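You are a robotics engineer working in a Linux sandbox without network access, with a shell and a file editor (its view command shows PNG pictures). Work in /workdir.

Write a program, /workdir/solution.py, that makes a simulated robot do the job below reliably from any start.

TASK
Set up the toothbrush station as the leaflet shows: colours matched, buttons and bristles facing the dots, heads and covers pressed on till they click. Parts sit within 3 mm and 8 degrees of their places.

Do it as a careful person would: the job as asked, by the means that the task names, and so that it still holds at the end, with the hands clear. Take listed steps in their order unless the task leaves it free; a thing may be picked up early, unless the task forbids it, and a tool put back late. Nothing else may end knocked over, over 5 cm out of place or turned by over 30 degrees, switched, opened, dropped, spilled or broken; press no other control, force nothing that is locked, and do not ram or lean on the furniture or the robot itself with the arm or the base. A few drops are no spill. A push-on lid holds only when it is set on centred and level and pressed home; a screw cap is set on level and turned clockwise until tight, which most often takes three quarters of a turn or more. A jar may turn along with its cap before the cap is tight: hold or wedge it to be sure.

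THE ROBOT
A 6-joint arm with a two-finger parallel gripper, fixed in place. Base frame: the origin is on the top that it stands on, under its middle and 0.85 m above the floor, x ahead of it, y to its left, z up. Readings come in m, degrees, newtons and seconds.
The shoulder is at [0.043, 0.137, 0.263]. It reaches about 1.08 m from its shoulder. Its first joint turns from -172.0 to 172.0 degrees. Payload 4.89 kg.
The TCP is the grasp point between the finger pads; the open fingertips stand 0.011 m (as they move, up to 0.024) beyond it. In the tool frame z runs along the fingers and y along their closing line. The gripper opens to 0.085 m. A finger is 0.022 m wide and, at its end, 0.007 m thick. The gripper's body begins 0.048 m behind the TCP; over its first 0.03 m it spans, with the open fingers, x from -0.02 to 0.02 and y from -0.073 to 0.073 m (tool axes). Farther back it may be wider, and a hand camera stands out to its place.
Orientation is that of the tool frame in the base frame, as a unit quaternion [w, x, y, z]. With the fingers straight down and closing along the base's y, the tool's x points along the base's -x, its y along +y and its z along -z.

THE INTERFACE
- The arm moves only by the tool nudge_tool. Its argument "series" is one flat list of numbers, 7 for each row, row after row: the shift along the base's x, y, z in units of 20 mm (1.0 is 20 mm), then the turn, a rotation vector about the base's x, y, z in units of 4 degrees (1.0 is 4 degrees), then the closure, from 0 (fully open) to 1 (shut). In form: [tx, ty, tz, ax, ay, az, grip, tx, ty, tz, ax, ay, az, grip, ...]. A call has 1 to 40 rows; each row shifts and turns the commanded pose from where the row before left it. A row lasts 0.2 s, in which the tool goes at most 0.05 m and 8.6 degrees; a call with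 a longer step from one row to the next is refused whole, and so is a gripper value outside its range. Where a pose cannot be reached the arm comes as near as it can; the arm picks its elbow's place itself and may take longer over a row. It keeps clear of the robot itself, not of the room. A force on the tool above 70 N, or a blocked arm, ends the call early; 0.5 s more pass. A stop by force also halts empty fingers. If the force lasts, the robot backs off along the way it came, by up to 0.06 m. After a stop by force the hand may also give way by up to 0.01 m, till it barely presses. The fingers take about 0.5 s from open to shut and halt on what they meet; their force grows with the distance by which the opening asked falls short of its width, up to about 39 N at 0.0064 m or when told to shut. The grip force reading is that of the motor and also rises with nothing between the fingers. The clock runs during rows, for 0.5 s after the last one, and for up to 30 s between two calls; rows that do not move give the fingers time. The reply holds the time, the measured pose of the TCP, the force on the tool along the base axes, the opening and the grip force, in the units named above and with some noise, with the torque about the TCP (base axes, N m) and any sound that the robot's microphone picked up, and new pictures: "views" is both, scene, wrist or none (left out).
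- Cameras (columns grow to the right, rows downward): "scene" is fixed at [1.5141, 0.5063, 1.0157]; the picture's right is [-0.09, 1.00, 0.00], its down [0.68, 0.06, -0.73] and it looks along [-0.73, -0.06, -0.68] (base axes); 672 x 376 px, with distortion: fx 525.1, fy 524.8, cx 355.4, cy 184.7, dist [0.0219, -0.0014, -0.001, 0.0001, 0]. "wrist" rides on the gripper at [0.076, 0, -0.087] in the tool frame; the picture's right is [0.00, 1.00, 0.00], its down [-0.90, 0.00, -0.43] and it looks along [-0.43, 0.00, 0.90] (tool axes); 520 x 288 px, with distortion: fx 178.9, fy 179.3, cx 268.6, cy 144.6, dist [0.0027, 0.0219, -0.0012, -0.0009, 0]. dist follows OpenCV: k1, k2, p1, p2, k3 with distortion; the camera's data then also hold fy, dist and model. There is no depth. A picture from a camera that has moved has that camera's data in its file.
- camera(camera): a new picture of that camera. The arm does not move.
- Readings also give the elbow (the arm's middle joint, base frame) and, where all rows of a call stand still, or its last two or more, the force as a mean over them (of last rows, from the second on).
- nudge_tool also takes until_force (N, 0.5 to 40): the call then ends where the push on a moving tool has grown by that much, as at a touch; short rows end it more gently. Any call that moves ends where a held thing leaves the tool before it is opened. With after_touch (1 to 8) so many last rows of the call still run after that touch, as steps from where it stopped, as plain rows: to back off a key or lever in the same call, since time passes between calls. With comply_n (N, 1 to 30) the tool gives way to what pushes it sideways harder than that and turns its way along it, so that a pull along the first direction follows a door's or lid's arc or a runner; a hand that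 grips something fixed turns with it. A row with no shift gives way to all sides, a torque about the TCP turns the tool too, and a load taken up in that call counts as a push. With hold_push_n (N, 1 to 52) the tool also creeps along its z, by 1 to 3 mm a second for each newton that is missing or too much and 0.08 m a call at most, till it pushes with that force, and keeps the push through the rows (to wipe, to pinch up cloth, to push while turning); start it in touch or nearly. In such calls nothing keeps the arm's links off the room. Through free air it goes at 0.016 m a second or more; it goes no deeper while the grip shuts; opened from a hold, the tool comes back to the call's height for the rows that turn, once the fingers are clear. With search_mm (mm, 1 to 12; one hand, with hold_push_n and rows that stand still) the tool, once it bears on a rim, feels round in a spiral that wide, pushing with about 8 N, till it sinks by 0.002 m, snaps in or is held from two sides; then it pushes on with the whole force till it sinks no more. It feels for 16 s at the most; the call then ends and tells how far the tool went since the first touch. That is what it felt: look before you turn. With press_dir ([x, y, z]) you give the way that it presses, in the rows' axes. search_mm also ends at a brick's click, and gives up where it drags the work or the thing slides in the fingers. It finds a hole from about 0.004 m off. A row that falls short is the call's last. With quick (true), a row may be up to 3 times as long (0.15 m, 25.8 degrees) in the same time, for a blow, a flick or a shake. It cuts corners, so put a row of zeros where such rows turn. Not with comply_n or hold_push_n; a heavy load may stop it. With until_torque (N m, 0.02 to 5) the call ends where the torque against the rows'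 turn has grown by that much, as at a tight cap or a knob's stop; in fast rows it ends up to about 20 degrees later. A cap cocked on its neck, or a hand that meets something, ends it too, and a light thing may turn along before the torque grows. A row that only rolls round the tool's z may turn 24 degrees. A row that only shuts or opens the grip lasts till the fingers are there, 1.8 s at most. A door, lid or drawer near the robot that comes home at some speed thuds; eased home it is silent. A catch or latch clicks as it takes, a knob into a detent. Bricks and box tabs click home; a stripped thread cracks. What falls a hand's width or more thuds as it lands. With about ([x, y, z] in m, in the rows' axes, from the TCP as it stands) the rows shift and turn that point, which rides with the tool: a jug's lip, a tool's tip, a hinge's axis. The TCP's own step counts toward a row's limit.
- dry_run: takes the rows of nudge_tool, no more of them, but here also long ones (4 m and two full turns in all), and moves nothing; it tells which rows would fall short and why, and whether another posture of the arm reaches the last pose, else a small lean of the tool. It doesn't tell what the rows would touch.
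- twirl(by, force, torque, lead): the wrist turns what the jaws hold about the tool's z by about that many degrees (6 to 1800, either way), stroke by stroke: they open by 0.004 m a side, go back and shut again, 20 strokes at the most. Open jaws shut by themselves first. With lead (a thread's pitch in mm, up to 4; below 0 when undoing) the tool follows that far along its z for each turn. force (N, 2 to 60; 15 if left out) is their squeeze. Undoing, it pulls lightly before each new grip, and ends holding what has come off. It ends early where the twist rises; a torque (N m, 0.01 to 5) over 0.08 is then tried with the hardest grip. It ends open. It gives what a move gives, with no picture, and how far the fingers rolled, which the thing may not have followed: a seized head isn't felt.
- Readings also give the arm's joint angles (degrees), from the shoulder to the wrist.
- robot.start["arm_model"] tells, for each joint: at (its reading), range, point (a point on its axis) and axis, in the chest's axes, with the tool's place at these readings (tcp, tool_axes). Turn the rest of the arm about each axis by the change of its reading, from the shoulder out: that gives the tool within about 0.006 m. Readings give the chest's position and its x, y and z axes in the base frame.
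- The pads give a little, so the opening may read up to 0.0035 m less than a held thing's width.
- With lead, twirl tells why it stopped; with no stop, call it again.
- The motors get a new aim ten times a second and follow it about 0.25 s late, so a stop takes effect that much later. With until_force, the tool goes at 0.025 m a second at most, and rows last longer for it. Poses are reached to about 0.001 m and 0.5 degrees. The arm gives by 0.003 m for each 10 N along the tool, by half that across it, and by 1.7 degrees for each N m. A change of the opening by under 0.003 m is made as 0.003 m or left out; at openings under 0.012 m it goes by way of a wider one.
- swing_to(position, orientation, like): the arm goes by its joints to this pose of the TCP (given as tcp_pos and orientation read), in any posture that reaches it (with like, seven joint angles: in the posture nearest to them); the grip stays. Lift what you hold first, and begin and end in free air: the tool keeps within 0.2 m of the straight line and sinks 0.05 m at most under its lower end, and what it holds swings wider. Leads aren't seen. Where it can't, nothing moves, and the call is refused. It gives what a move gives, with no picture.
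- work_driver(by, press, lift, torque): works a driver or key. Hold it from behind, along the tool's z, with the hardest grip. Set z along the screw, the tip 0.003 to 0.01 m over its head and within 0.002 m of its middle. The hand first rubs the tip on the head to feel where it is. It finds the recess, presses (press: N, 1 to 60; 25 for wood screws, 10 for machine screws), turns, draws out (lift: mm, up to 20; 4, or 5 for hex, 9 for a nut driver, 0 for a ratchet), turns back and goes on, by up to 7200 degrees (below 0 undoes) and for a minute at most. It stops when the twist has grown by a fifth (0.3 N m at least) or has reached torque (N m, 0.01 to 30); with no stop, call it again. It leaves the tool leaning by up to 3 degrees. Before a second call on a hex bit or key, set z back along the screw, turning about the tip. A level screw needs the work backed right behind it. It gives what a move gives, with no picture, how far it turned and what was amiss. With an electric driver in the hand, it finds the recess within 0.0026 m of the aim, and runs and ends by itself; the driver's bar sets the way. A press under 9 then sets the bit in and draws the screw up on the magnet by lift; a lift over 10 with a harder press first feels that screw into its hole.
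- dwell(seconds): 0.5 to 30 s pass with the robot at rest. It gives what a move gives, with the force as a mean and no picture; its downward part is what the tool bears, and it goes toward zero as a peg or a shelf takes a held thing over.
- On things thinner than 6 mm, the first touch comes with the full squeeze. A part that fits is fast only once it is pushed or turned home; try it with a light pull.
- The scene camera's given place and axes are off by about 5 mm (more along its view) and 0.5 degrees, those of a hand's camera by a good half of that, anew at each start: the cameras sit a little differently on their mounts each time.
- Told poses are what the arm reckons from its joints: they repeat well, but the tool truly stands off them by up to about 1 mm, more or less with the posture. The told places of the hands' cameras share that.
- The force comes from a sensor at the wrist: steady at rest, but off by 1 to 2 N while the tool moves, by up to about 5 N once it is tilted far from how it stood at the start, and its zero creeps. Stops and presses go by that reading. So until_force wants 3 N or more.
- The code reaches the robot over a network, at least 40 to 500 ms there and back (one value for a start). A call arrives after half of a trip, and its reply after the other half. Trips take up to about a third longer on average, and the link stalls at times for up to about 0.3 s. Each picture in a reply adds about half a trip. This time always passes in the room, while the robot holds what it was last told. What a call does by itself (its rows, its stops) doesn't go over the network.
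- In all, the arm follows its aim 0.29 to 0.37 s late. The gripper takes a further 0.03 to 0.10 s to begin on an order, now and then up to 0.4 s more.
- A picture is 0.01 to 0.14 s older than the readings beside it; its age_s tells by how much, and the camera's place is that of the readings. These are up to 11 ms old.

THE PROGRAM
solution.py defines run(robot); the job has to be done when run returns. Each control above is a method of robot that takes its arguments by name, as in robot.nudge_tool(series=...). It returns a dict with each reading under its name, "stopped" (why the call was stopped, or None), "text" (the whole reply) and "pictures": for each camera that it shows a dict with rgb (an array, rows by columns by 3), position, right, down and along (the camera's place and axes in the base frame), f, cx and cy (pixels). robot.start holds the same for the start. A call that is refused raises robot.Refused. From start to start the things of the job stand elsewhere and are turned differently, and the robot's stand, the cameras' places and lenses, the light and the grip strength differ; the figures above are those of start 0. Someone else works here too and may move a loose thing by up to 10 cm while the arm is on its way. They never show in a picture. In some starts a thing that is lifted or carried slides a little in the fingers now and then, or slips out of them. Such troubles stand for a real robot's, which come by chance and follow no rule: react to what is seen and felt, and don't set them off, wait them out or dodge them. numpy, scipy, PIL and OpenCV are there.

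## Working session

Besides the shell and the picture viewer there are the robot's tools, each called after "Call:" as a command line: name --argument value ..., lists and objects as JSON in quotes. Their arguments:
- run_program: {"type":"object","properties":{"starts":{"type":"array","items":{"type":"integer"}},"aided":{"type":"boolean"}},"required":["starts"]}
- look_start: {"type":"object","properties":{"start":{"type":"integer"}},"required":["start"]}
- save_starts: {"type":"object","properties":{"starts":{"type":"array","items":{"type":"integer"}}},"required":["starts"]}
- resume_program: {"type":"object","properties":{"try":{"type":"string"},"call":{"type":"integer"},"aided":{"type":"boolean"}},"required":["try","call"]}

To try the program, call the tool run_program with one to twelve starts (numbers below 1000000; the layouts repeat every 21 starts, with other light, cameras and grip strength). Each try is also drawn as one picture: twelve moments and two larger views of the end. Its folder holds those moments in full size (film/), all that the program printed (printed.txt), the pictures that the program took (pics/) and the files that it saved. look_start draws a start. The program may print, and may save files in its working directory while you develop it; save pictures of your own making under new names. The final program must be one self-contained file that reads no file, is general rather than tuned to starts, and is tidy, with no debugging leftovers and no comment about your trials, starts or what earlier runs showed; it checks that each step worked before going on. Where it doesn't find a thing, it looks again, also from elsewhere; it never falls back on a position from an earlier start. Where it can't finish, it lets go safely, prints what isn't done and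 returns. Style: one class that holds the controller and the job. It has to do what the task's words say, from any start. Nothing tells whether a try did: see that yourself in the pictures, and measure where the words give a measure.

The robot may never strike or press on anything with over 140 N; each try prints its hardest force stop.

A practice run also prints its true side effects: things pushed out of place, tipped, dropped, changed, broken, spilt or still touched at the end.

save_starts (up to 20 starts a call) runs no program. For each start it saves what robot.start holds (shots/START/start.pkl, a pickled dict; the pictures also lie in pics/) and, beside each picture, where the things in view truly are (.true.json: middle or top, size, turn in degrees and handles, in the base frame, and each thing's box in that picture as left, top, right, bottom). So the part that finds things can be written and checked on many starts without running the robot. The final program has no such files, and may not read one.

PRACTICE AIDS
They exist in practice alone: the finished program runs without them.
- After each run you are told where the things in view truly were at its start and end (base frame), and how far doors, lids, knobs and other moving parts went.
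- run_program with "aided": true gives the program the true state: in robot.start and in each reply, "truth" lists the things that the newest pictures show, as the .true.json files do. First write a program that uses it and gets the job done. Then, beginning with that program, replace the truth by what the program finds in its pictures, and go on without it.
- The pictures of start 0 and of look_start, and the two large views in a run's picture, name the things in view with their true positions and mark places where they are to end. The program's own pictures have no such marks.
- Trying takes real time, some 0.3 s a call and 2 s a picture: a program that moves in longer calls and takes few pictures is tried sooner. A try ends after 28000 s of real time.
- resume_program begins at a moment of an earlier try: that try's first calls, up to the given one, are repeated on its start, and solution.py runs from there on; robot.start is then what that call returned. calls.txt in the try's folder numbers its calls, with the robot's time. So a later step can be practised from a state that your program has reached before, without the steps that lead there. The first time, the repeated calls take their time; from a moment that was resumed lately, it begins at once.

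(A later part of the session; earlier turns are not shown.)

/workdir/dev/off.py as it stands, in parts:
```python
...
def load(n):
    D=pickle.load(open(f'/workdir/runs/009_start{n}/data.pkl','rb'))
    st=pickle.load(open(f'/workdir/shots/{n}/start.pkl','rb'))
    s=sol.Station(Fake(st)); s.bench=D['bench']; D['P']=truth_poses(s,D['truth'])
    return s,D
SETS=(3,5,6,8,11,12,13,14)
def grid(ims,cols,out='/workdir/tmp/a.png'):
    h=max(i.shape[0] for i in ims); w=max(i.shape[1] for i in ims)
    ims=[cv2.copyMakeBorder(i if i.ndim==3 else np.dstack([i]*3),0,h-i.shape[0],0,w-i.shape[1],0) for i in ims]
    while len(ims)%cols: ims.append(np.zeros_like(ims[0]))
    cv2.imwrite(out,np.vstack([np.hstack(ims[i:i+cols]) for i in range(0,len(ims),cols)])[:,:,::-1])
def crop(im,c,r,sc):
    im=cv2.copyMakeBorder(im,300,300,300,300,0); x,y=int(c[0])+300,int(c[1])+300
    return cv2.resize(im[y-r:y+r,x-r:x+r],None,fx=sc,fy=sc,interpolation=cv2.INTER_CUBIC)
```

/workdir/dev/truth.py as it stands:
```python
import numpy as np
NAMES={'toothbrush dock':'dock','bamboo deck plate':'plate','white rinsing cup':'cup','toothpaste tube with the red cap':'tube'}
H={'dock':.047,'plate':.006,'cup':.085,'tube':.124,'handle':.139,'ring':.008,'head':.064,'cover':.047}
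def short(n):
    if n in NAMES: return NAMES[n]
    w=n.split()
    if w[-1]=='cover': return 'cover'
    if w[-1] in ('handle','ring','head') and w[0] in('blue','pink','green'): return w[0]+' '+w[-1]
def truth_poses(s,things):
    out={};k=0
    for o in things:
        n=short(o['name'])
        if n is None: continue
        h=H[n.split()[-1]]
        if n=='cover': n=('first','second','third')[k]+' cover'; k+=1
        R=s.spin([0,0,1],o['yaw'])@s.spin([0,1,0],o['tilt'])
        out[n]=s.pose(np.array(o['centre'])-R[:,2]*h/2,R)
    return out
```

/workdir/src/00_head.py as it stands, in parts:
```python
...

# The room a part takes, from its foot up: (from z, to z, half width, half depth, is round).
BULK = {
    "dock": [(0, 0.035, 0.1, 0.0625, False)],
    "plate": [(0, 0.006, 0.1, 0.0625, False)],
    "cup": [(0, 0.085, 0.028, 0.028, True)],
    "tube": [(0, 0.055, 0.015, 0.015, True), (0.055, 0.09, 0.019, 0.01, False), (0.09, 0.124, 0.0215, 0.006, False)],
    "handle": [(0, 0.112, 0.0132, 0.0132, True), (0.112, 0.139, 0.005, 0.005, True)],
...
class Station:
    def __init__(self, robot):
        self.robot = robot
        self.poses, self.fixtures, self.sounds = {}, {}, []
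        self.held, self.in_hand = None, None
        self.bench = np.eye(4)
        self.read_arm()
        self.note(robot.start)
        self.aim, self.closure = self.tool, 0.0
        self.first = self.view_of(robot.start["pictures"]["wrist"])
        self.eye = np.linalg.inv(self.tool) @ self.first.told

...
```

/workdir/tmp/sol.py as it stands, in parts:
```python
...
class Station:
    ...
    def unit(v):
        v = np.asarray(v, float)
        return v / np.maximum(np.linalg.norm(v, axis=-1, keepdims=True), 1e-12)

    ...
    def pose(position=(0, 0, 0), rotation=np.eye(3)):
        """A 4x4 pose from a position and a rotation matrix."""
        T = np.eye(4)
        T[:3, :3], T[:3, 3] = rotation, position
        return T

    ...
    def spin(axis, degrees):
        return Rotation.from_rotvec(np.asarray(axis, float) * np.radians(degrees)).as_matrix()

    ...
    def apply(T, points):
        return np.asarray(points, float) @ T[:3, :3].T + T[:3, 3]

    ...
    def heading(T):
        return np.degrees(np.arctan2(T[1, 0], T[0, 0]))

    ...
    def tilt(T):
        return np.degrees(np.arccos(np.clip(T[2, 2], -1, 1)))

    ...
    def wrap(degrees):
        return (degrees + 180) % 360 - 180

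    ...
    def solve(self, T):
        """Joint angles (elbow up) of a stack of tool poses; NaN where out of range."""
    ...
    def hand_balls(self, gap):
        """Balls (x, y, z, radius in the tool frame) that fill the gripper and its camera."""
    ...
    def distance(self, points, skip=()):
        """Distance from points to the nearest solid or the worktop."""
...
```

View /workdir/tmp/a.png

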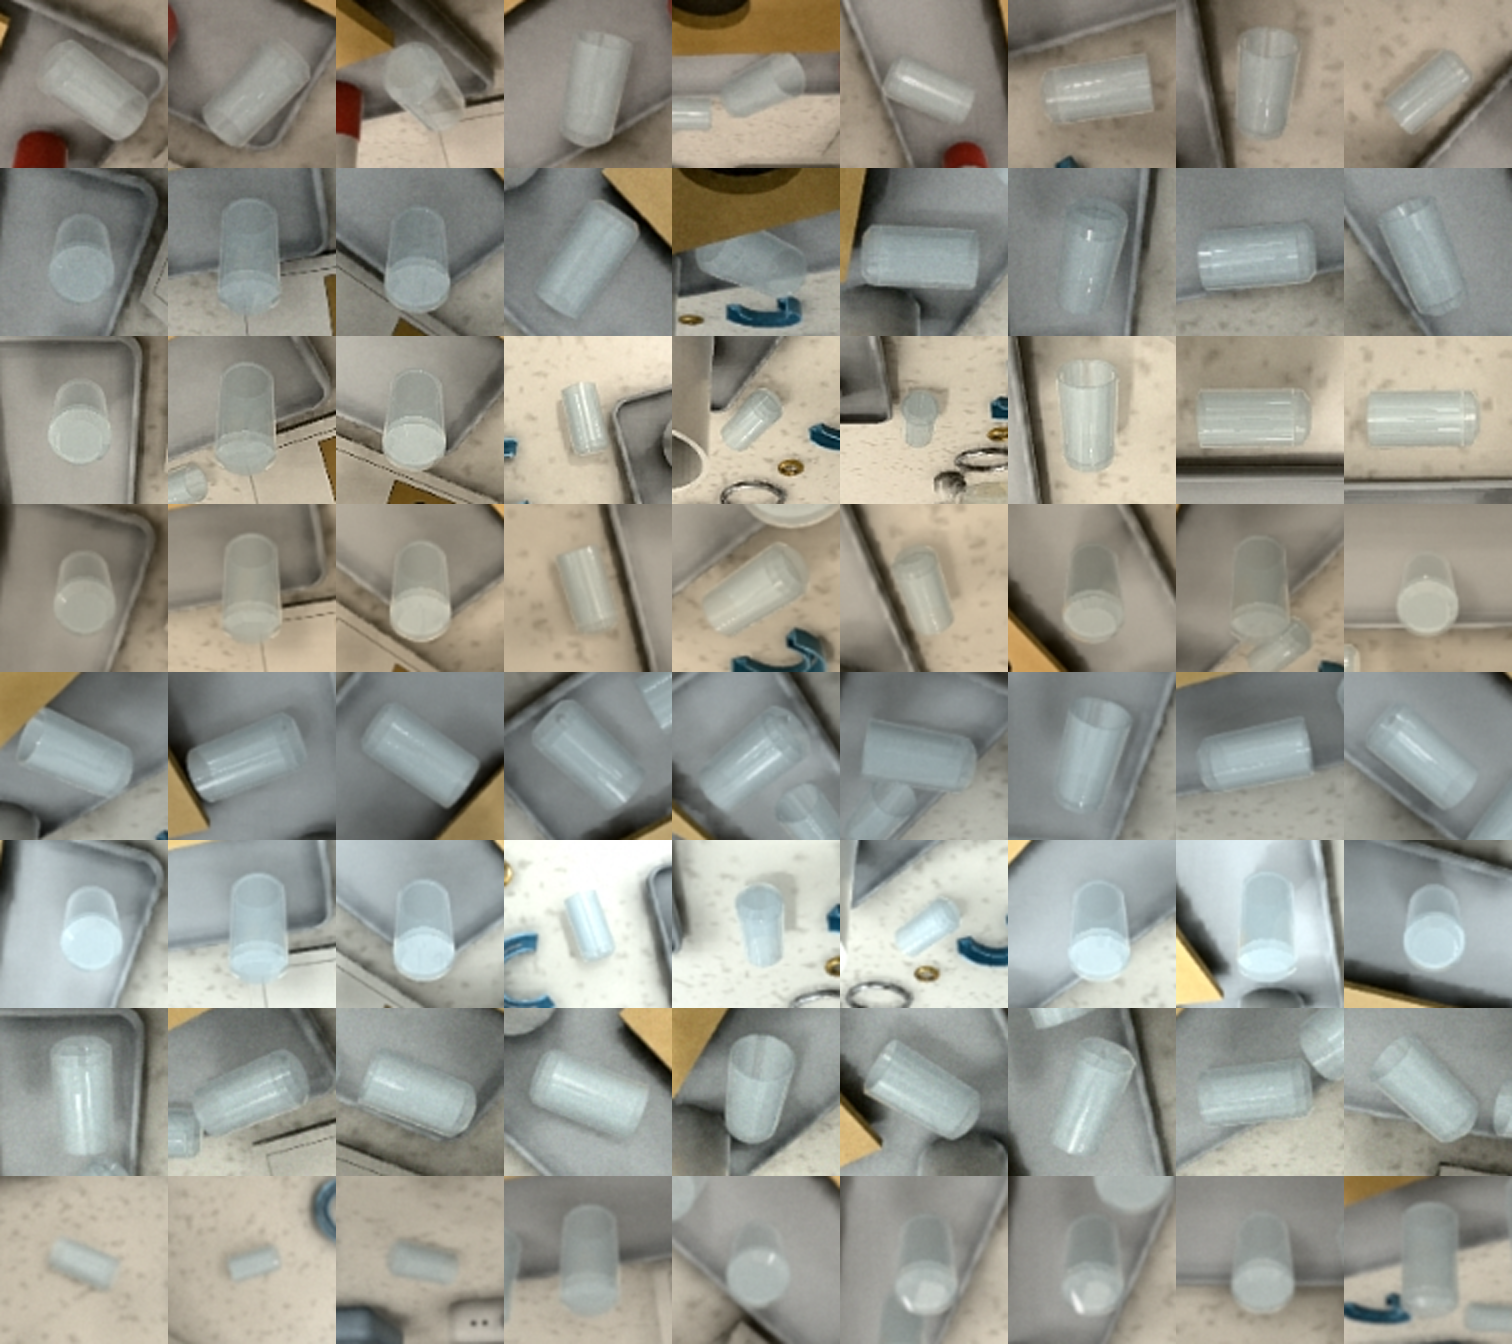

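View /workdir/tmp/b.png

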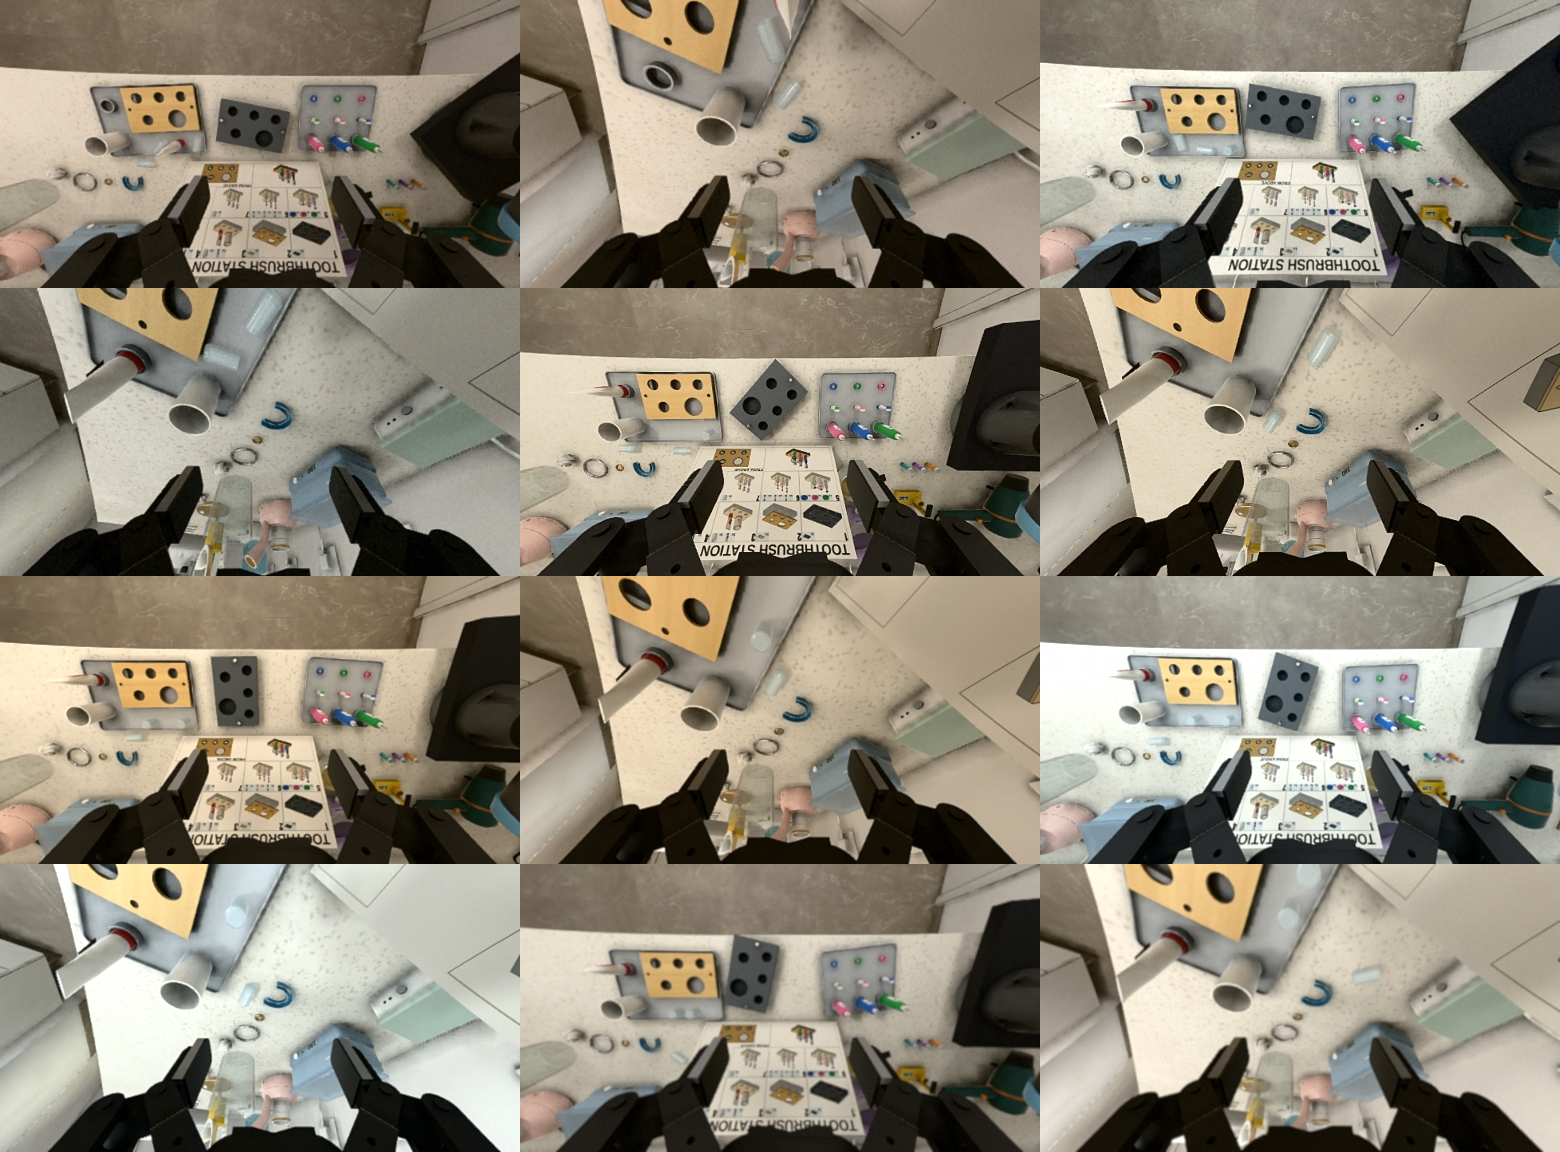

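```bash
cd /workdir; python3 - <<'E'
import sys; sys.path.insert(0,'/workdir/dev')
from off import *
def proj(s,v,P):
    c=s.apply(np.linalg.inv(v.told),P); x=c[:2]/c[2]; r=x@x; return x*(1+v.dist[0]*r+v.dist[1]*r*r)*v.focal+v.centre
o=[]
for n in SETS:
    s,D=load(n); P=D['P']
    def col(v,p,r=1):
        u=np.round(proj(s,v,p)).astype(int); return ((v.rgb[u[1]-r:u[1]+r+1,u[0]-r:u[0]+r+1].reshape(-1,3)/255.)**2.2).mean(0)
    h=D['high'][0]
    W=np.mean([col(h,s.apply(s.bench,[u,v,0]),2) for u,v in((.55,.06),(.27,-.05),(1.2,-.05))],0); W/=W[1]
    f=lambda c:'%5.2f %5.2f %4.2f'%(np.log(c[0]/W[0]/c[1]),np.log(c[2]/W[2]/c[1]),c[1])
    ov=D['over']
    print(n,W,'| ctr',f(col(ov[3],s.apply(s.bench,[1.2,0,0]),4)),'| tray',f(col(ov[0],(P['green ring'][:3,3]+P['blue ring'][:3,3])/2,3)),'| plate',f(col(ov[2],s.apply(P['plate'],[.02,0,.006]))),'| dock',f(col(ov[1],s.apply(P['dock'],[.02,0,.035]))),'| cover',f(col(D['first cover'][0],s.apply(P['first cover'],[0,0,.024]),4)))
    print('      ',' | '.join(k+' '+f(col(ov[0],s.apply(P[k+' handle'],[0,-.013,.034]))) for k in('blue','pink','green')),'| cup',f(col(D['cup'][0],s.apply(P['cup'],[0,0,.04]),3)),'| red',f(col(D['tube'][0],s.apply(P['tube'],[0,0,.028]),0)))
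    for v,k in ((D['first cover'][0],'first cover'),(D['second cover'][0],'second cover'),(D['third cover'][0],'third cover'),(ov[2],'second cover')):
        L=cv2.GaussianBlur((v.rgb/255.).astype(np.float32)**2.2/W,(0,0),1.0)+.01
        m=np.log(L[...,1]/L[...,0])-0.45*np.log(L[...,2]/L[...,0])
        o.append(crop(np.clip(m*1500+80,0,255).astype(np.uint8),proj(s,v,s.apply(P[k],[0,0,.024])),45,2))
grid(o,8)
E
```

```text
3 [1.1992 1.     0.7721] | ctr -0.02  0.01 0.40 | tray -0.11  0.15 0.28 | plate  0.38 -0.91 0.31 | dock -0.15  0.08 0.05 | cover -0.21  0.16 0.43
       blue -1.79  1.52 0.03 | pink  1.61  0.80 0.04 | green -2.50 -1.85 0.08 | cup  0.16 -0.65 0.02 | red  0.03 -0.05 0.18
5 [1.0359 1.     0.8501] | ctr -0.02 -0.05 0.12 | tray -0.12  0.14 0.26 | plate  0.34 -0.91 0.34 | dock -0.28  0.19 0.05 | cover -0.20  0.16 0.35
       blue -2.69  1.55 0.03 | pink  2.03  1.25 0.02 | green -2.02 -1.09 0.09 | cup  0.19 -0.99 0.01 | red -0.01 -0.13 0.14
6 [1.13   1.     0.7655] | ctr  0.01 -0.08 0.13 | tray -0.10  0.14 0.38 | plate  0.35 -0.82 0.49 | dock -0.16  0.17 0.10 | cover -0.19  0.15 0.51
       blue -1.32  1.36 0.05 | pink  1.77  0.94 0.04 | green -1.13 -0.78 0.12 | cup  0.01 -0.09 0.19 | red  0.00 -0.00 0.33
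8 [1.2208 1.     0.7069] | ctr  0.10 -0.45 0.03 | tray -0.10  0.14 0.31 | plate  0.36 -0.88 0.48 | dock -0.18  0.12 0.06 | cover -0.18  0.15 0.38
       blue -1.34  1.32 0.05 | pink  1.31  0.66 0.08 | green -0.91 -0.68 0.13 | cup  0.05 -0.14 0.13 | red -0.02 -0.00 0.31
11 [0.992  1.     0.8773] | ctr -0.01  0.02 0.63 | tray -0.10  0.15 0.30 | plate  0.36 -0.83 0.36 | dock -0.21  0.20 0.05 | cover -0.21  0.16 0.48
       blue -0.86  1.05 0.07 | pink  1.57  0.88 0.05 | green -0.95 -0.60 0.13 | cup  0.33 -1.02 0.01 | red  0.05 -0.06 0.14
12 [0.9751 1.     0.928 ] | ctr -0.06 -0.03 0.19 | tray -0.12  0.13 0.53 | plate  0.30 -0.79 0.75 | dock -0.23  0.19 0.14 | cover -0.21  0.13 0.83
       blue -1.62  1.32 0.08 | pink  1.43  0.78 0.12 | green -2.59 -1.23 0.17 | cup  0.01 -0.27 0.05 | red -0.01 -0.07 0.26
13 [1.012  1.     0.8377] | ctr -0.01 -0.07 0.11 | tray -0.11  0.16 0.41 | plate  0.35 -0.79 0.49 | dock -0.24  0.18 0.08 | cover -0.18  0.16 0.74
       blue -2.00  1.48 0.05 | pink  1.59  0.90 0.06 | green -1.70 -0.99 0.15 | cup  0.06 -0.48 0.04 | red  0.04 -0.04 0.22
14 [1.0998 1.     0.8133] | ctr -0.00 -0.04 0.20 | tray -0.10  0.15 0.34 | plate  0.36 -0.87 0.48 | dock -0.17  0.18 0.09 | cover -0.20  0.15 0.58
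       blue -0.58  0.92 0.09 | pink  1.49  0.81 0.06 | green -1.09 -0.74 0.15 | cup  0.01 -0.06 0.18 | red -0.01 -0.00 0.34
```

View /workdir/tmp/a.png

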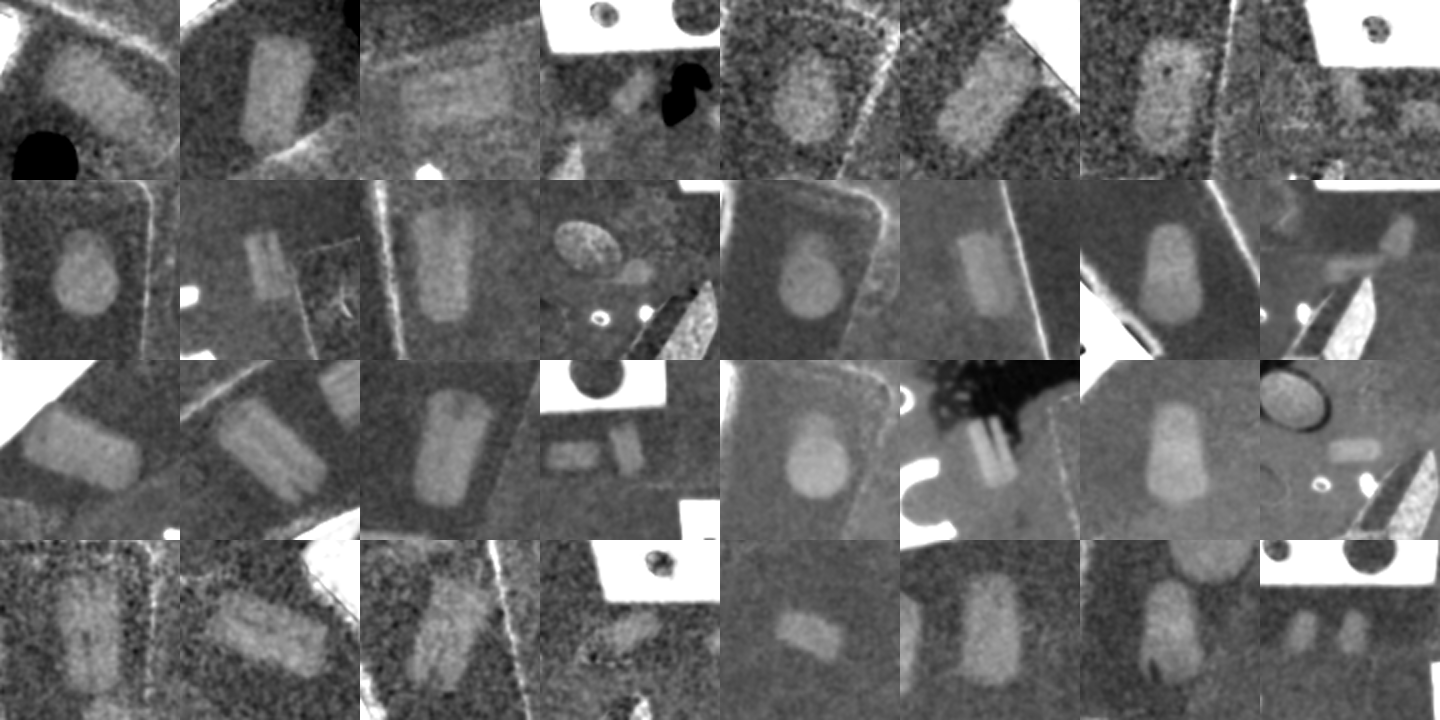

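```bash
cd /workdir
python3 - <<'E'
s=open('/workdir/src/00_head.py').read()
s=s.replace('''# The room a part takes''','''# The dock and its deck plate, seen with the dots toward -y: wells and pins as (x, y, radius).
WELLS = {"blue handle": (-0.062, -0.0345, 0.014), "pink handle": (0.0, -0.0345, 0.014),
         "green handle": (0.062, -0.0345, 0.014), "cup": (-0.04, 0.0275, 0.026), "tube": (0.045, 0.0275, 0.015)}
PINS = [(-0.088, -0.004, 0.004), (0.088, -0.004, 0.004)]
COLOURS = ("blue", "pink", "green")
COVERS = ("first cover", "second cover", "third cover")

# Paints: hue (degrees) and least saturation in the plane of log R/G and log B/G, and the mix that shows their edges.
PAINTS = {"blue": (137, 0.8, (-0.6, -0.4, 1)), "pink": (29, 0.55, (0.8, -1, 0.2)), "green": (-147, 0.55, (-0.6, 1, -0.4)),
          "red": (-7, 0.7, (1, -0.5, -0.5)), "wood": (-68, 0.5, (0.7, 0.3, -1))}

# The room a part takes''')
s=s.replace('''        self.bench = np.eye(4)
''','''        self.bench, self.mount, self.white, self.models = np.eye(4), np.eye(4), np.ones(3), {}
''')
open('/workdir/src/00_head.py','w').write(s)
E
cat > src/30_vision.py <<'E'

    def balance(self, view):
        """Take the worktop, the brightest wide thing in view, for white."""
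        light = self.linear(view.rgb).reshape(-1, 3)[view.rgb.max(2).ravel() < 250]
        light = light[light.sum(1) > np.percentile(light.sum(1), 80)]
        self.white = np.median(light / light[:, 1:2], axis=0)

    @staticmethod
    def linear(rgb):
        return (rgb.astype(np.float32) / 255) ** 2.2

    def project(self, view, points):
        """Pixels of points; far outside the picture for what the camera cannot see."""
        eye = view.told @ self.mount
        local = (points - eye[:3, 3]) @ eye[:3, :3]
        depth = np.maximum(local[..., 2], 1e-3)
        x, y = np.clip(local[..., 0] / depth, -3, 3), np.clip(local[..., 1] / depth, -3, 3)
        k1, k2, p1, p2, k3 = view.dist
        r = x * x + y * y
        gain = 1 + r * (k1 + r * (k2 + r * k3))
        pixels = np.stack([x * gain + 2 * p1 * x * y + p2 * (r + 2 * x * x),
                           y * gain + p1 * (r + 2 * y * y) + 2 * p2 * x * y], -1) * view.focal + view.centre
        return np.where(local[..., 2:] > 0.02, pixels, -1e3)

    @staticmethod
    def sample(image, pixels, outside=0.0):
        grid = pixels.astype(np.float32).reshape(-1, pixels.shape[-2], 2)
        values = cv2.remap(image, grid, None, cv2.INTER_LINEAR, borderValue=outside)
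        return values.reshape(pixels.shape[:-1] + image.shape[2:])

    def layer(self, view, key):
        """A map worked out from a picture, kept for further use."""
        if key not in view.maps:
            what, _, paint = key.partition(" ")
            view.maps[key] = np.float32(getattr(self, what + "_map")(view, paint))
        return view.maps[key]

    def light_map(self, view, blur):
        light = self.linear(view.rgb) / self.white
        return cv2.GaussianBlur(light / np.percentile(light[..., 1], 85), (0, 0), float(blur))

    def free_map(self, view, what):
        """Where the hand, or its load, leaves the view free."""
        free = np.ones(view.rgb.shape[:2], np.float32)
        balls = self.hand_balls(view.gap) if what == "hand" else view.load
        if balls is not None:
            centres = self.apply(view.tool, balls[:, :3])
            eye = view.told @ self.mount
            depths = (centres - eye[:3, 3]) @ eye[:3, 2]
            for pixel, depth, radius in zip(self.project(view, centres), depths, balls[:, 3]):
                if depth > 0.04 and radius < 0.04:
                    cv2.circle(free, tuple(int(v) for v in pixel), int(view.focal[0] * (radius + 0.003) / depth + 2), 0, -1)
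        return free

    def match_map(self, view, paint):
        """How much each pixel looks like a paint, from 0 to 1."""
        light = self.layer(view, "light 1.3" if paint == "clear" else "light 0.6") + 0.012
        a, b = np.log(light[..., 0] / light[..., 1]), np.log(light[..., 2] / light[..., 1])
        ramp = lambda value, low, high: np.clip((value - low) / (high - low), 0, 1)
        if paint == "dark":
            return ramp(-light[..., 1], -0.42, -0.26) * ramp(-np.hypot(a, b), -0.8, -0.5)
        if paint == "shade":
            return ramp(np.log(light[..., 1]), -3.5, 0.3)
        if paint == "pale":
            return ramp(light[..., 1], 0.15, 0.35) * ramp(-np.hypot(a - 0.02, b + 0.03), -0.2, -0.1)
        if paint == "clear":
            plausible = ramp(b, -0.08, 0.0) * ramp(-b, -0.36, -0.26) * ramp(a, -0.42, -0.3) * ramp(light[..., 1], 0.22, 0.34)
            return ramp(-a - 0.7 * b, 0.0, 0.11) * plausible
        hue, least, _ = PAINTS[paint]
        off = np.abs(self.wrap(np.degrees(np.arctan2(b, a)) - hue))
        return ramp(np.hypot(a, b), 0.6 * least, 1.3 * least) * ramp(-off, -26, -16)

    def edge_map(self, view, paint):
        """A map that drops at the border of a paint."""
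        light = self.layer(view, "light 0.6")
        if paint.startswith("not "):
            return -self.layer(view, "edge " + paint[4:])
        if paint == "clear":
            return np.dstack([self.layer(view, "match clear"), np.log(light[..., 1] + 0.02)])
        if paint in PAINTS:
            return light @ np.float32(PAINTS[paint][2])
        return light.mean(2) * (-1 if paint == "dark" else 1)

    # -------------------------------------------------------------- part outlines

    def lathe(self, rows, place=np.eye(4), box=None):
        """Edges of a turned or box-like shape. A row is (z, radius or half sizes, paint of the face that follows)."""
        corners = [np.r_[np.broadcast_to(size, 2), z] for z, size, _ in rows]
        profile, paints, sharp = [], [], []
        for a, b, (_, _, paint) in zip(corners, corners[1:], rows):
            n = int(np.ceil(max(abs(b[2] - a[2]) / 0.003, 1)))
            profile += list(np.linspace(a, b, n, endpoint=False))
            paints += [paint] * n
            sharp += [True] + [False] * (n - 1)
        profile, paints = np.array(profile + corners[-1:]), np.array(paints)
        if box:
            u, v = (np.linspace(-1, 1, n, endpoint=False) for n in box)
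            loop = np.vstack([np.c_[u, -u ** 0], np.c_[v ** 0, v], np.c_[-u, u ** 0], np.c_[-v ** 0, -v]])
        else:
            angles = np.linspace(0, 2 * np.pi, 40, endpoint=False)
            loop = np.c_[np.cos(angles), np.sin(angles)]
        here = self.apply(place, profile[:, None] * np.c_[loop, np.ones(len(loop))])
        ahead = np.roll(here, -1, 1)
        centre = (here[:-1] + here[1:] + ahead[:-1] + ahead[1:]) / 4
        normal = self.unit(np.cross(ahead[:-1] - here[1:], ahead[1:] - here[:-1]))
        paint = np.repeat(paints[:, None], len(loop), 1)
        faces = (centre, normal, paint)
        lengthwise = [(here[:-1] + here[1:]) / 2, here[1:] - here[:-1],
                      *(np.stack([f, np.roll(f, 1, 1)], 2) for f in faces)]
        round_it = [part[sharp[1:]] for part in [(here + ahead)[1:-1] / 2, (ahead - here)[1:-1],
                                                 *(np.stack([f[:-1], f[1:]], 2) for f in faces)]]
        edges = [np.concatenate([a.reshape(-1, *a.shape[2:]), b.reshape(-1, *b.shape[2:])])
                 for a, b in zip(lengthwise, round_it)]
        return edges, (np.linalg.inv(place), profile, bool(box))

    def shapes(self, name):
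        """The painted shapes of a part. No edge is taken from a face painted '' or from beside one painted 'mute'."""
        kind, colour = self.kind(name), name.split()[0]
        at = lambda x, y, z=0.0: self.pose([x, y, z])
        facing = lambda y, z, lean=0.0: self.pose([0, y, z], self.spin([1, 0, 0], 90 - lean))
        slab = lambda half, z, paint, side: [(0, 0, "mute"), (0, half, side), (z, half, paint), (z, 0, "")]
        bore = lambda r, z, depth, paint, wall: [(z, r + 0.003, paint), (z, r, wall), (z - depth, r, "")]
        if kind == "dock":
            return [self.lathe(slab((0.1, 0.0625), 0.035, "dark", "mute"), box=(30, 20))] + [
                self.lathe(bore(r - 0.0003, 0.035, 0.002, "bright", ""), at(x, y)) for x, y, r in WELLS.values()]
        if kind == "plate":
            return [self.lathe(slab((0.1, 0.0625), 0.006, "wood", "mute"), box=(30, 20))] + [
                self.lathe(bore(r + 0.0003, 0.006, 0.003, "wood", "mute"), at(x, y)) for x, y, r in WELLS.values()]
        if kind == "leaflet":
            return [self.lathe(slab((0.056, 0.035), 0.0002, "wood", ""), LEAFLET @ at(*LEAFLET_PANEL), box=(16, 10))]
        if kind == "cup":
            return [self.lathe([(0, 0, "any"), (0, 0.0245, "any"), (0.085, 0.0285, "any"), (0.085, 0.0262, ""),
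                                (0.004, 0.0225, ""), (0.004, 0, "")])]
        if kind == "tube":
            return [self.lathe([(0, 0, "red"), (0, (0.0128, 0.0103), "red"), (0.002, (0.0139, 0.0113), "red"),
                                (0.027, (0.0139, 0.0113), "any"), (0.027, (0.0135, 0.011), "any"),
                                (0.05, (0.0148, 0.0102), "any"), (0.08, (0.0178, 0.008), "any"),
                                (0.1, (0.02, 0.0045), "any"), (0.124, (0.0215, 0.0004), "any"), (0.124, 0, "")]),
                    self.lathe(slab((0.0118, 0.0175), 0.0004, "red", ""), facing(-0.0098, 0.0635, 4), box=(8, 12))]
        if kind == "handle":
            return [self.lathe([(0, 0, ""), (0, 0.012, ""), (0.003, 0.0132, ""), (0.011, 0.0132, colour),
                                (0.076, 0.0129, colour), (0.095, 0.0122, colour), (0.113, 0.0101, colour),
                                (0.113, 0.0059, ""), (0.121, 0.0059, ""), (0.121, 0.0017, ""), (0.139, 0.0017, ""),
                                (0.139, 0, "")]),
                    self.lathe(slab((0.006, 0.0215), 0.002, "not " + colour, "not " + colour),
                               facing(-0.012, 0.0685), box=(4, 14))]
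        if kind == "ring":
            return [self.lathe([(0, 0.008, colour), (0, 0.01, colour), (0.008, 0.01, colour), (0.008, 0.0063, colour),
                                (0, 0.0063, colour), (0, 0.008, "")])]
        if kind == "head":
            return [self.lathe([(0, 0, ""), (0, 0.0068, ""), (0.0025, 0.0068, colour), (0.016, 0.0068, "any"),
                                (0.02, 0.0065, "any"), (0.038, 0.0037, "any"), (0.052, 0.0032, ""), (0.052, 0, "")]),
                    self.lathe(slab(0.006, 0.004, "", ""), facing(0.002, 0.058)),
                    self.lathe([(0, 0, ""), (0, 0.0055, colour), (0.006, 0.0055, colour), (0.006, 0, "")],
                               facing(-0.002, 0.058))]
        return [self.lathe([(0, 0, "clear"), (0, 0.013, "clear"), (0.043, 0.013, "clear"), (0.047, 0.01, "clear"),
                            (0.047, 0, "")])]

    def model(self, name):
        if name not in self.models:
            edges, bodies = zip(*self.shapes(name))
            self.models[name] = [np.concatenate(parts) for parts in zip(*edges)], bodies
        return self.models[name]

    def inside(self, name, points):
        """Which points, in the part's frame, lie within its round shapes."""
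        hit = np.zeros(points.shape[:-1], bool)
        for inverse, profile, is_box in [] if name in ("dock", "plate") else self.model(name)[1]:
            if is_box:
                continue
            p = self.apply(inverse, points)
            top = np.argmax(profile[:, 2]) + 1
            within = lambda wall, margin: sum((p[..., k] / np.maximum(
                np.interp(p[..., 2], wall[:, 2], wall[:, k], 0, 0) + margin, 1e-6)) ** 2 for k in (0, 1)) < 1
            hollow = within(profile[:top - 1:-1], 0.0003) if self.kind(name) in ("ring", "cup") else False
            hit |= within(profile[:top], -0.0004) & ~np.array(hollow)
        return hit

    def outline(self, name, T, view):
        """The borders of a part's paints that a picture should show: points, pixels, outward directions, paints."""
        points, tangents, centres, normals, paints = self.model(name)[0]
        eye = (view.told @ self.mount)[:3, 3]
        local_eye = self.apply(np.linalg.inv(T), eye)
        front = np.einsum("nkj,nj->nk", normals, local_eye - points) > 0
        shown = np.where(front, paints, "")
        rank = (shown != "") * 1 + ((shown != "") & (shown != "any"))
        keep = np.flatnonzero((shown[:, 0] != shown[:, 1]) & (shown != "mute").all(1))
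        side = rank[keep].argmax(1)
        points, tangents, paints = points[keep], self.unit(tangents[keep]), shown[keep, side]
        inward = self.unit(centres[keep, side] - points)
        rays = points[:, None] + self.unit(local_eye - points)[:, None] * np.geomspace(0.0015, 0.09, 16)[:, None]
        hidden = self.inside(name, rays).any(1)
        hidden |= (self.distance(self.apply(T, rays[:, ::2]), (name, "trays", "clutter")) < -0.0015).any(1)
        pixels, along, within = (self.project(view, self.apply(T, points + d)) for d in (0, 2e-4 * tangents, 2e-4 * inward))
        outward = self.unit((along - pixels)[:, ::-1] * [1, -1])
        outward *= np.sign(((pixels - within) * outward).sum(1))[:, None]
        points = self.apply(T, points)
        in_tool = self.apply(np.linalg.inv(view.tool), points)
        free = (np.abs(in_tool[:, 1]) < view.gap / 2 + 0.001) & (in_tool[:, 2] > -0.025) & (name == self.held)
        if len(points):
            free |= self.sample(self.layer(view, "free hand"), pixels) > 0.99
            free &= (self.sample(self.layer(view, "free load"), pixels) > 0.99) | (name == self.held)
        use = free & ~hidden & (pixels > 5).all(1) & (pixels < np.array(view.rgb.shape[1::-1]) - 6).all(1)
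        use &= np.linalg.norm(along - pixels, axis=1) > 0.25 * 2e-4 * view.focal[0] / np.linalg.norm(points - eye, axis=1)
        return points[use], pixels[use], outward[use], paints[use]

    # -------------------------------------------------------------------- fitting

    def find_edges(self, view, pixels, outward, paints, reach):
        """How far out (pixels) each border really lies, and how far that can be trusted."""
        steps = np.arange(-reach - 1, reach + 1.01, 0.5)
        grid = pixels[:, None] + steps[:, None] * outward[:, None]
        sideways = outward[:, None, ::-1] * [1, -1]
        offsets, trust = np.zeros(len(pixels)), np.zeros(len(pixels))
        for paint in set(paints):
            these = paints == paint
            image = self.layer(view, "edge " + paint)
            values = sum(self.sample(image, grid[these] + k * sideways[these]) for k in (-1, 0, 1)) / 3
            drop = values[:, :-2] - values[:, 2:]
            if paint == "any":
                drop = np.abs(drop)
            elif paint == "clear":
                drop = np.maximum(drop[..., 0] + 0.02, 0) * (0.03 + np.minimum(np.abs(drop[..., 1]), 0.15))
            best = np.clip((drop * np.exp(-0.5 * (steps[1:-1] / (reach + 0.5)) ** 2)).argmax(1), 1, drop.shape[1] - 2)
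            before, peak, after = (drop[np.arange(len(best)), best + k] for k in (-1, 0, 1))
            fine = np.clip((before - after) / np.minimum(2 * (before + after - 2 * peak), -1e-9), -1, 1)
            offsets[these] = steps[best + 1] + 0.5 * fine
            floor = {"clear": 0.003, "bright": 0.008}.get(paint, 0.015)
            trust[these] = np.clip(peak / max(0.6 * np.median(peak), floor), 0, 1) ** 2 * (0.4 if paint == "any" else 1)
        return offsets, trust

    def fit(self, parts, views, reach=0.005, calibrate=False):
        """Fit outlines to pictures. parts: name -> (pose, axes, leeway along and about these axes).

        Returns name -> (pose, share of the outline that was found)."""
        names = list(parts)
        poses = {name: parts[name][0].copy() for name in names}
        leeway = np.concatenate([np.array(parts[name][2]) * np.repeat([1, np.pi / 180], 3) for name in names]
                                + [[0.004] * 3 + [0.007] * 3] * calibrate)
        total, shares = np.zeros(len(leeway)), {}
        for narrow in (1, 1, 0.7, 0.5, 0.35, 0.25, 0.2, 0.15):
            rows, offsets, weights, scales = [], [], [], []
            for k, name in enumerate(names):
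                axes, found = parts[name][1], []
                pivot = self.middle(name, poses[name])
                for view in views:
                    points, pixels, outward, paints = self.outline(name, poses[name], view)
                    if len(points) < 4:
                        continue
                    eye = view.told @ self.mount
                    pull = np.stack([((self.project(view, points + d) - pixels) * outward).sum(1)
                                     for d in 1e-5 * np.eye(3)], 1) / 1e-5
                    span = np.round(2 * max(narrow * reach * np.median(np.linalg.norm(pull, axis=1)), 2)) / 2
                    offset, trust = self.find_edges(view, pixels, outward, paints, span)
                    row = np.zeros((len(points), len(leeway)))
                    row[:, 6 * k:6 * k + 6] = np.hstack([pull @ axes, np.cross(points - pivot, pull) @ axes])
                    if calibrate:
                        row[:, -6:] = -np.hstack([pull @ eye[:3, :3], np.cross(points - eye[:3, 3], pull) @ eye[:3, :3]])
                    rows.append(row * leeway)
                    offsets.append(offset)
                    weights.append(trust * min(1, 60 / len(points)))
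                    scales.append(np.full(len(points), 0.3 * span))
                    found.append((np.abs(offset) < 1.1) & (trust > 0.2))
                shares[name] = np.concatenate(found).mean() if sum(map(len, found)) >= 20 else 0.0
            if not rows:
                break
            rows, offsets, weights, scales = map(np.concatenate, (rows, offsets, weights, scales))
            step = np.zeros(len(leeway))
            for k in range(6):
                weight = weights / (1 + ((offsets - rows @ step) / (scales * max(1, 4 - 1.5 * k))) ** 2)
                step = np.linalg.solve(rows.T @ (rows * weight[:, None]) + np.eye(len(step)),
                                       rows.T @ (offsets * weight) - total)
            total += step
            step = (step * leeway).reshape(-1, 6)
            for name, move in zip(names, step):
                axes, pivot = parts[name][1], self.middle(name, poses[name])
                turn = Rotation.from_rotvec(axes @ move[3:]).as_matrix()
                poses[name] = self.pose(pivot + axes @ move[:3] - turn @ pivot, turn) @ poses[name]
            if calibrate:
                self.mount = self.mount @ self.pose(step[-1, :3], Rotation.from_rotvec(step[-1, 3:]).as_matrix())
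        return {name: (poses[name], shares[name]) for name in names}

    def middle(self, name, T):
        return self.apply(T, [0, 0, BULK[self.kind(name)][-1][1] / 2])

    def refine(self, name, T, views, leeway, axes=np.eye(3), reach=0.005):
        return self.fit({name: (T, axes, leeway)}, views, reach)[name]
E
python3 - <<'E'
s=open('/workdir/src/00_head.py').read()
s=s.replace('''# Paints:''','''# The leaflet's face from the middle of its foot, and the middle of the brown top view printed on it.
LEAFLET = np.eye(4)
LEAFLET[:3, :3] = Rotation.from_euler("x", 65, degrees=True).as_matrix()
LEAFLET_PANEL = (0.1045, 0.0425)

# Paints:''').replace('''    "plate": [''','''    "leaflet": [(0, 0.08, 0, 0, False)],
    "plate": [''')
open('/workdir/src/00_head.py','w').write(s)
E
cat >> dev/off.py <<'E'
def overlay(s,name,T,v,r=45,sc=4,c=None):
    c=s.project(v,s.middle(name,T)) if c is None else c
    im=crop(v.rgb,c,r,sc); P,px,n,pt=s.outline(name,T,v)
    for p,k in zip(px,pt):
        q=((p-[int(c[0])-r,int(c[1])-r]+.5)*sc-.5); cv2.circle(im,(int(q[0]*16),int(q[1]*16)),14,(255,255,0) if k!='any' else (255,0,0),-1,cv2.LINE_AA,4)
    return im
FLAT=(.02,.02,.0002,.1,.1,10)
def calib(s,D):
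    s.balance(D['high'][0]); s.poses=dict(D['P'])
    vs=D['cal']+D['over'][1:3]+D['plate']
    r=s.fit({k:(D['P'][k],np.eye(3),FLAT) for k in('dock','plate')},vs,0.009,True)
    r=s.fit({k:(r[k][0],np.eye(3),FLAT) for k in('dock','plate')},vs,0.003,True)
    for v in sum((v for v in D.values() if isinstance(v,list) and v and hasattr(v[0],'maps')),[]): v.maps={}
    return r
def err(s,T,G):
    return np.r_[(T[:3,3]-G[:3,3])*1000,s.wrap(s.heading(T)-s.heading(G)),s.tilt(T)]
E
cat > tmp/t1.py <<'E'
import sys; sys.path.insert(0,'/workdir/dev')
from off import *
from scipy.spatial.transform import Rotation as Rot
np.set_printoptions(precision=2)
M={}
for n in SETS:
    s,D=load(n); t=time.time(); r=calib(s,D); M[n]=s.mount
    print(n,s.white,s.mount[:3,3]*1000,Rot.from_matrix(s.mount[:3,:3]).as_rotvec(degrees=True),[(err(s,r[k][0],D['P'][k])[:4],round(r[k][1],2)) for k in r],round(time.time()-t,1))
pickle.dump(M,open('/workdir/tmp/mounts.pkl','wb'))
E
python3 tmp/t1.py
```

```text
3 [1.19 1.   0.78] [-0.98 -0.63 -2.75] [ 0.08 -0.04 -0.21] [(array([-0.15, -0.08, -0.56,  0.27]), np.float64(0.96)), (array([-0.52, -0.16,  0.3 ,  0.08]), np.float64(0.97))] 0.9
5 [1.03 1.   0.86] [ 1.38 -1.01  2.16] [ 0.2   0.2  -0.39] [(array([-0.42, -0.21, -0.47,  0.27]), np.float64(0.93)), (array([-0.3 ,  0.36,  0.28,  0.06]), np.float64(0.99))] 0.9
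6 [1.13 1.   0.78] [ 2.12  2.17 -1.3 ] [0.21 0.27 0.13] [(array([ 1.42,  0.13, -0.61,  0.24]), np.float64(0.94)), (array([ 0.15, -0.18,  0.18,  0.3 ]), np.float64(0.96))] 0.8
8 [1.21 1.   0.71] [ 0.12  0.14 -5.02] [-0.13  0.27 -0.05] [(array([-0.19, -0.35, -0.44,  0.04]), np.float64(0.97)), (array([-0.51,  0.26,  0.29, -0.36]), np.float64(0.95))] 0.8
11 [0.99 1.   0.89] [ 1.93  1.42 -0.88] [-0.07  0.18 -0.26] [(array([ 1.67, -0.02, -0.78,  0.21]), np.float64(0.95)), (array([ 0.75, -0.01,  0.44, -0.41]), np.float64(0.98))] 0.8
12 [0.96 1.   0.91] [-1.64 -1.   -5.64] [-0.29  0.05 -0.2 ] [(array([ 0.9 ,  1.2 , -0.65,  0.03]), np.float64(0.96)), (array([0.49, 0.55, 0.29, 0.3 ]), np.float64(0.96))] 0.8
13 [1.01 1.   0.84] [ 0.75  0.87 -0.59] [ 0.16  0.05 -0.07] [(array([ 0.79,  0.18, -0.78, -0.02]), np.float64(0.96)), (array([ 0.64, -0.01,  0.31, -0.21]), np.float64(0.98))] 0.8
14 [1.09 1.   0.82] [-0.49  0.69 -4.23] [0.13 0.09 0.01] [(array([ 0.95, -0.77, -0.57, -0.47]), np.float64(0.94)), (array([ 0.38, -0.38,  0.4 , -0.02]), np.float64(0.95))] 0.8
```

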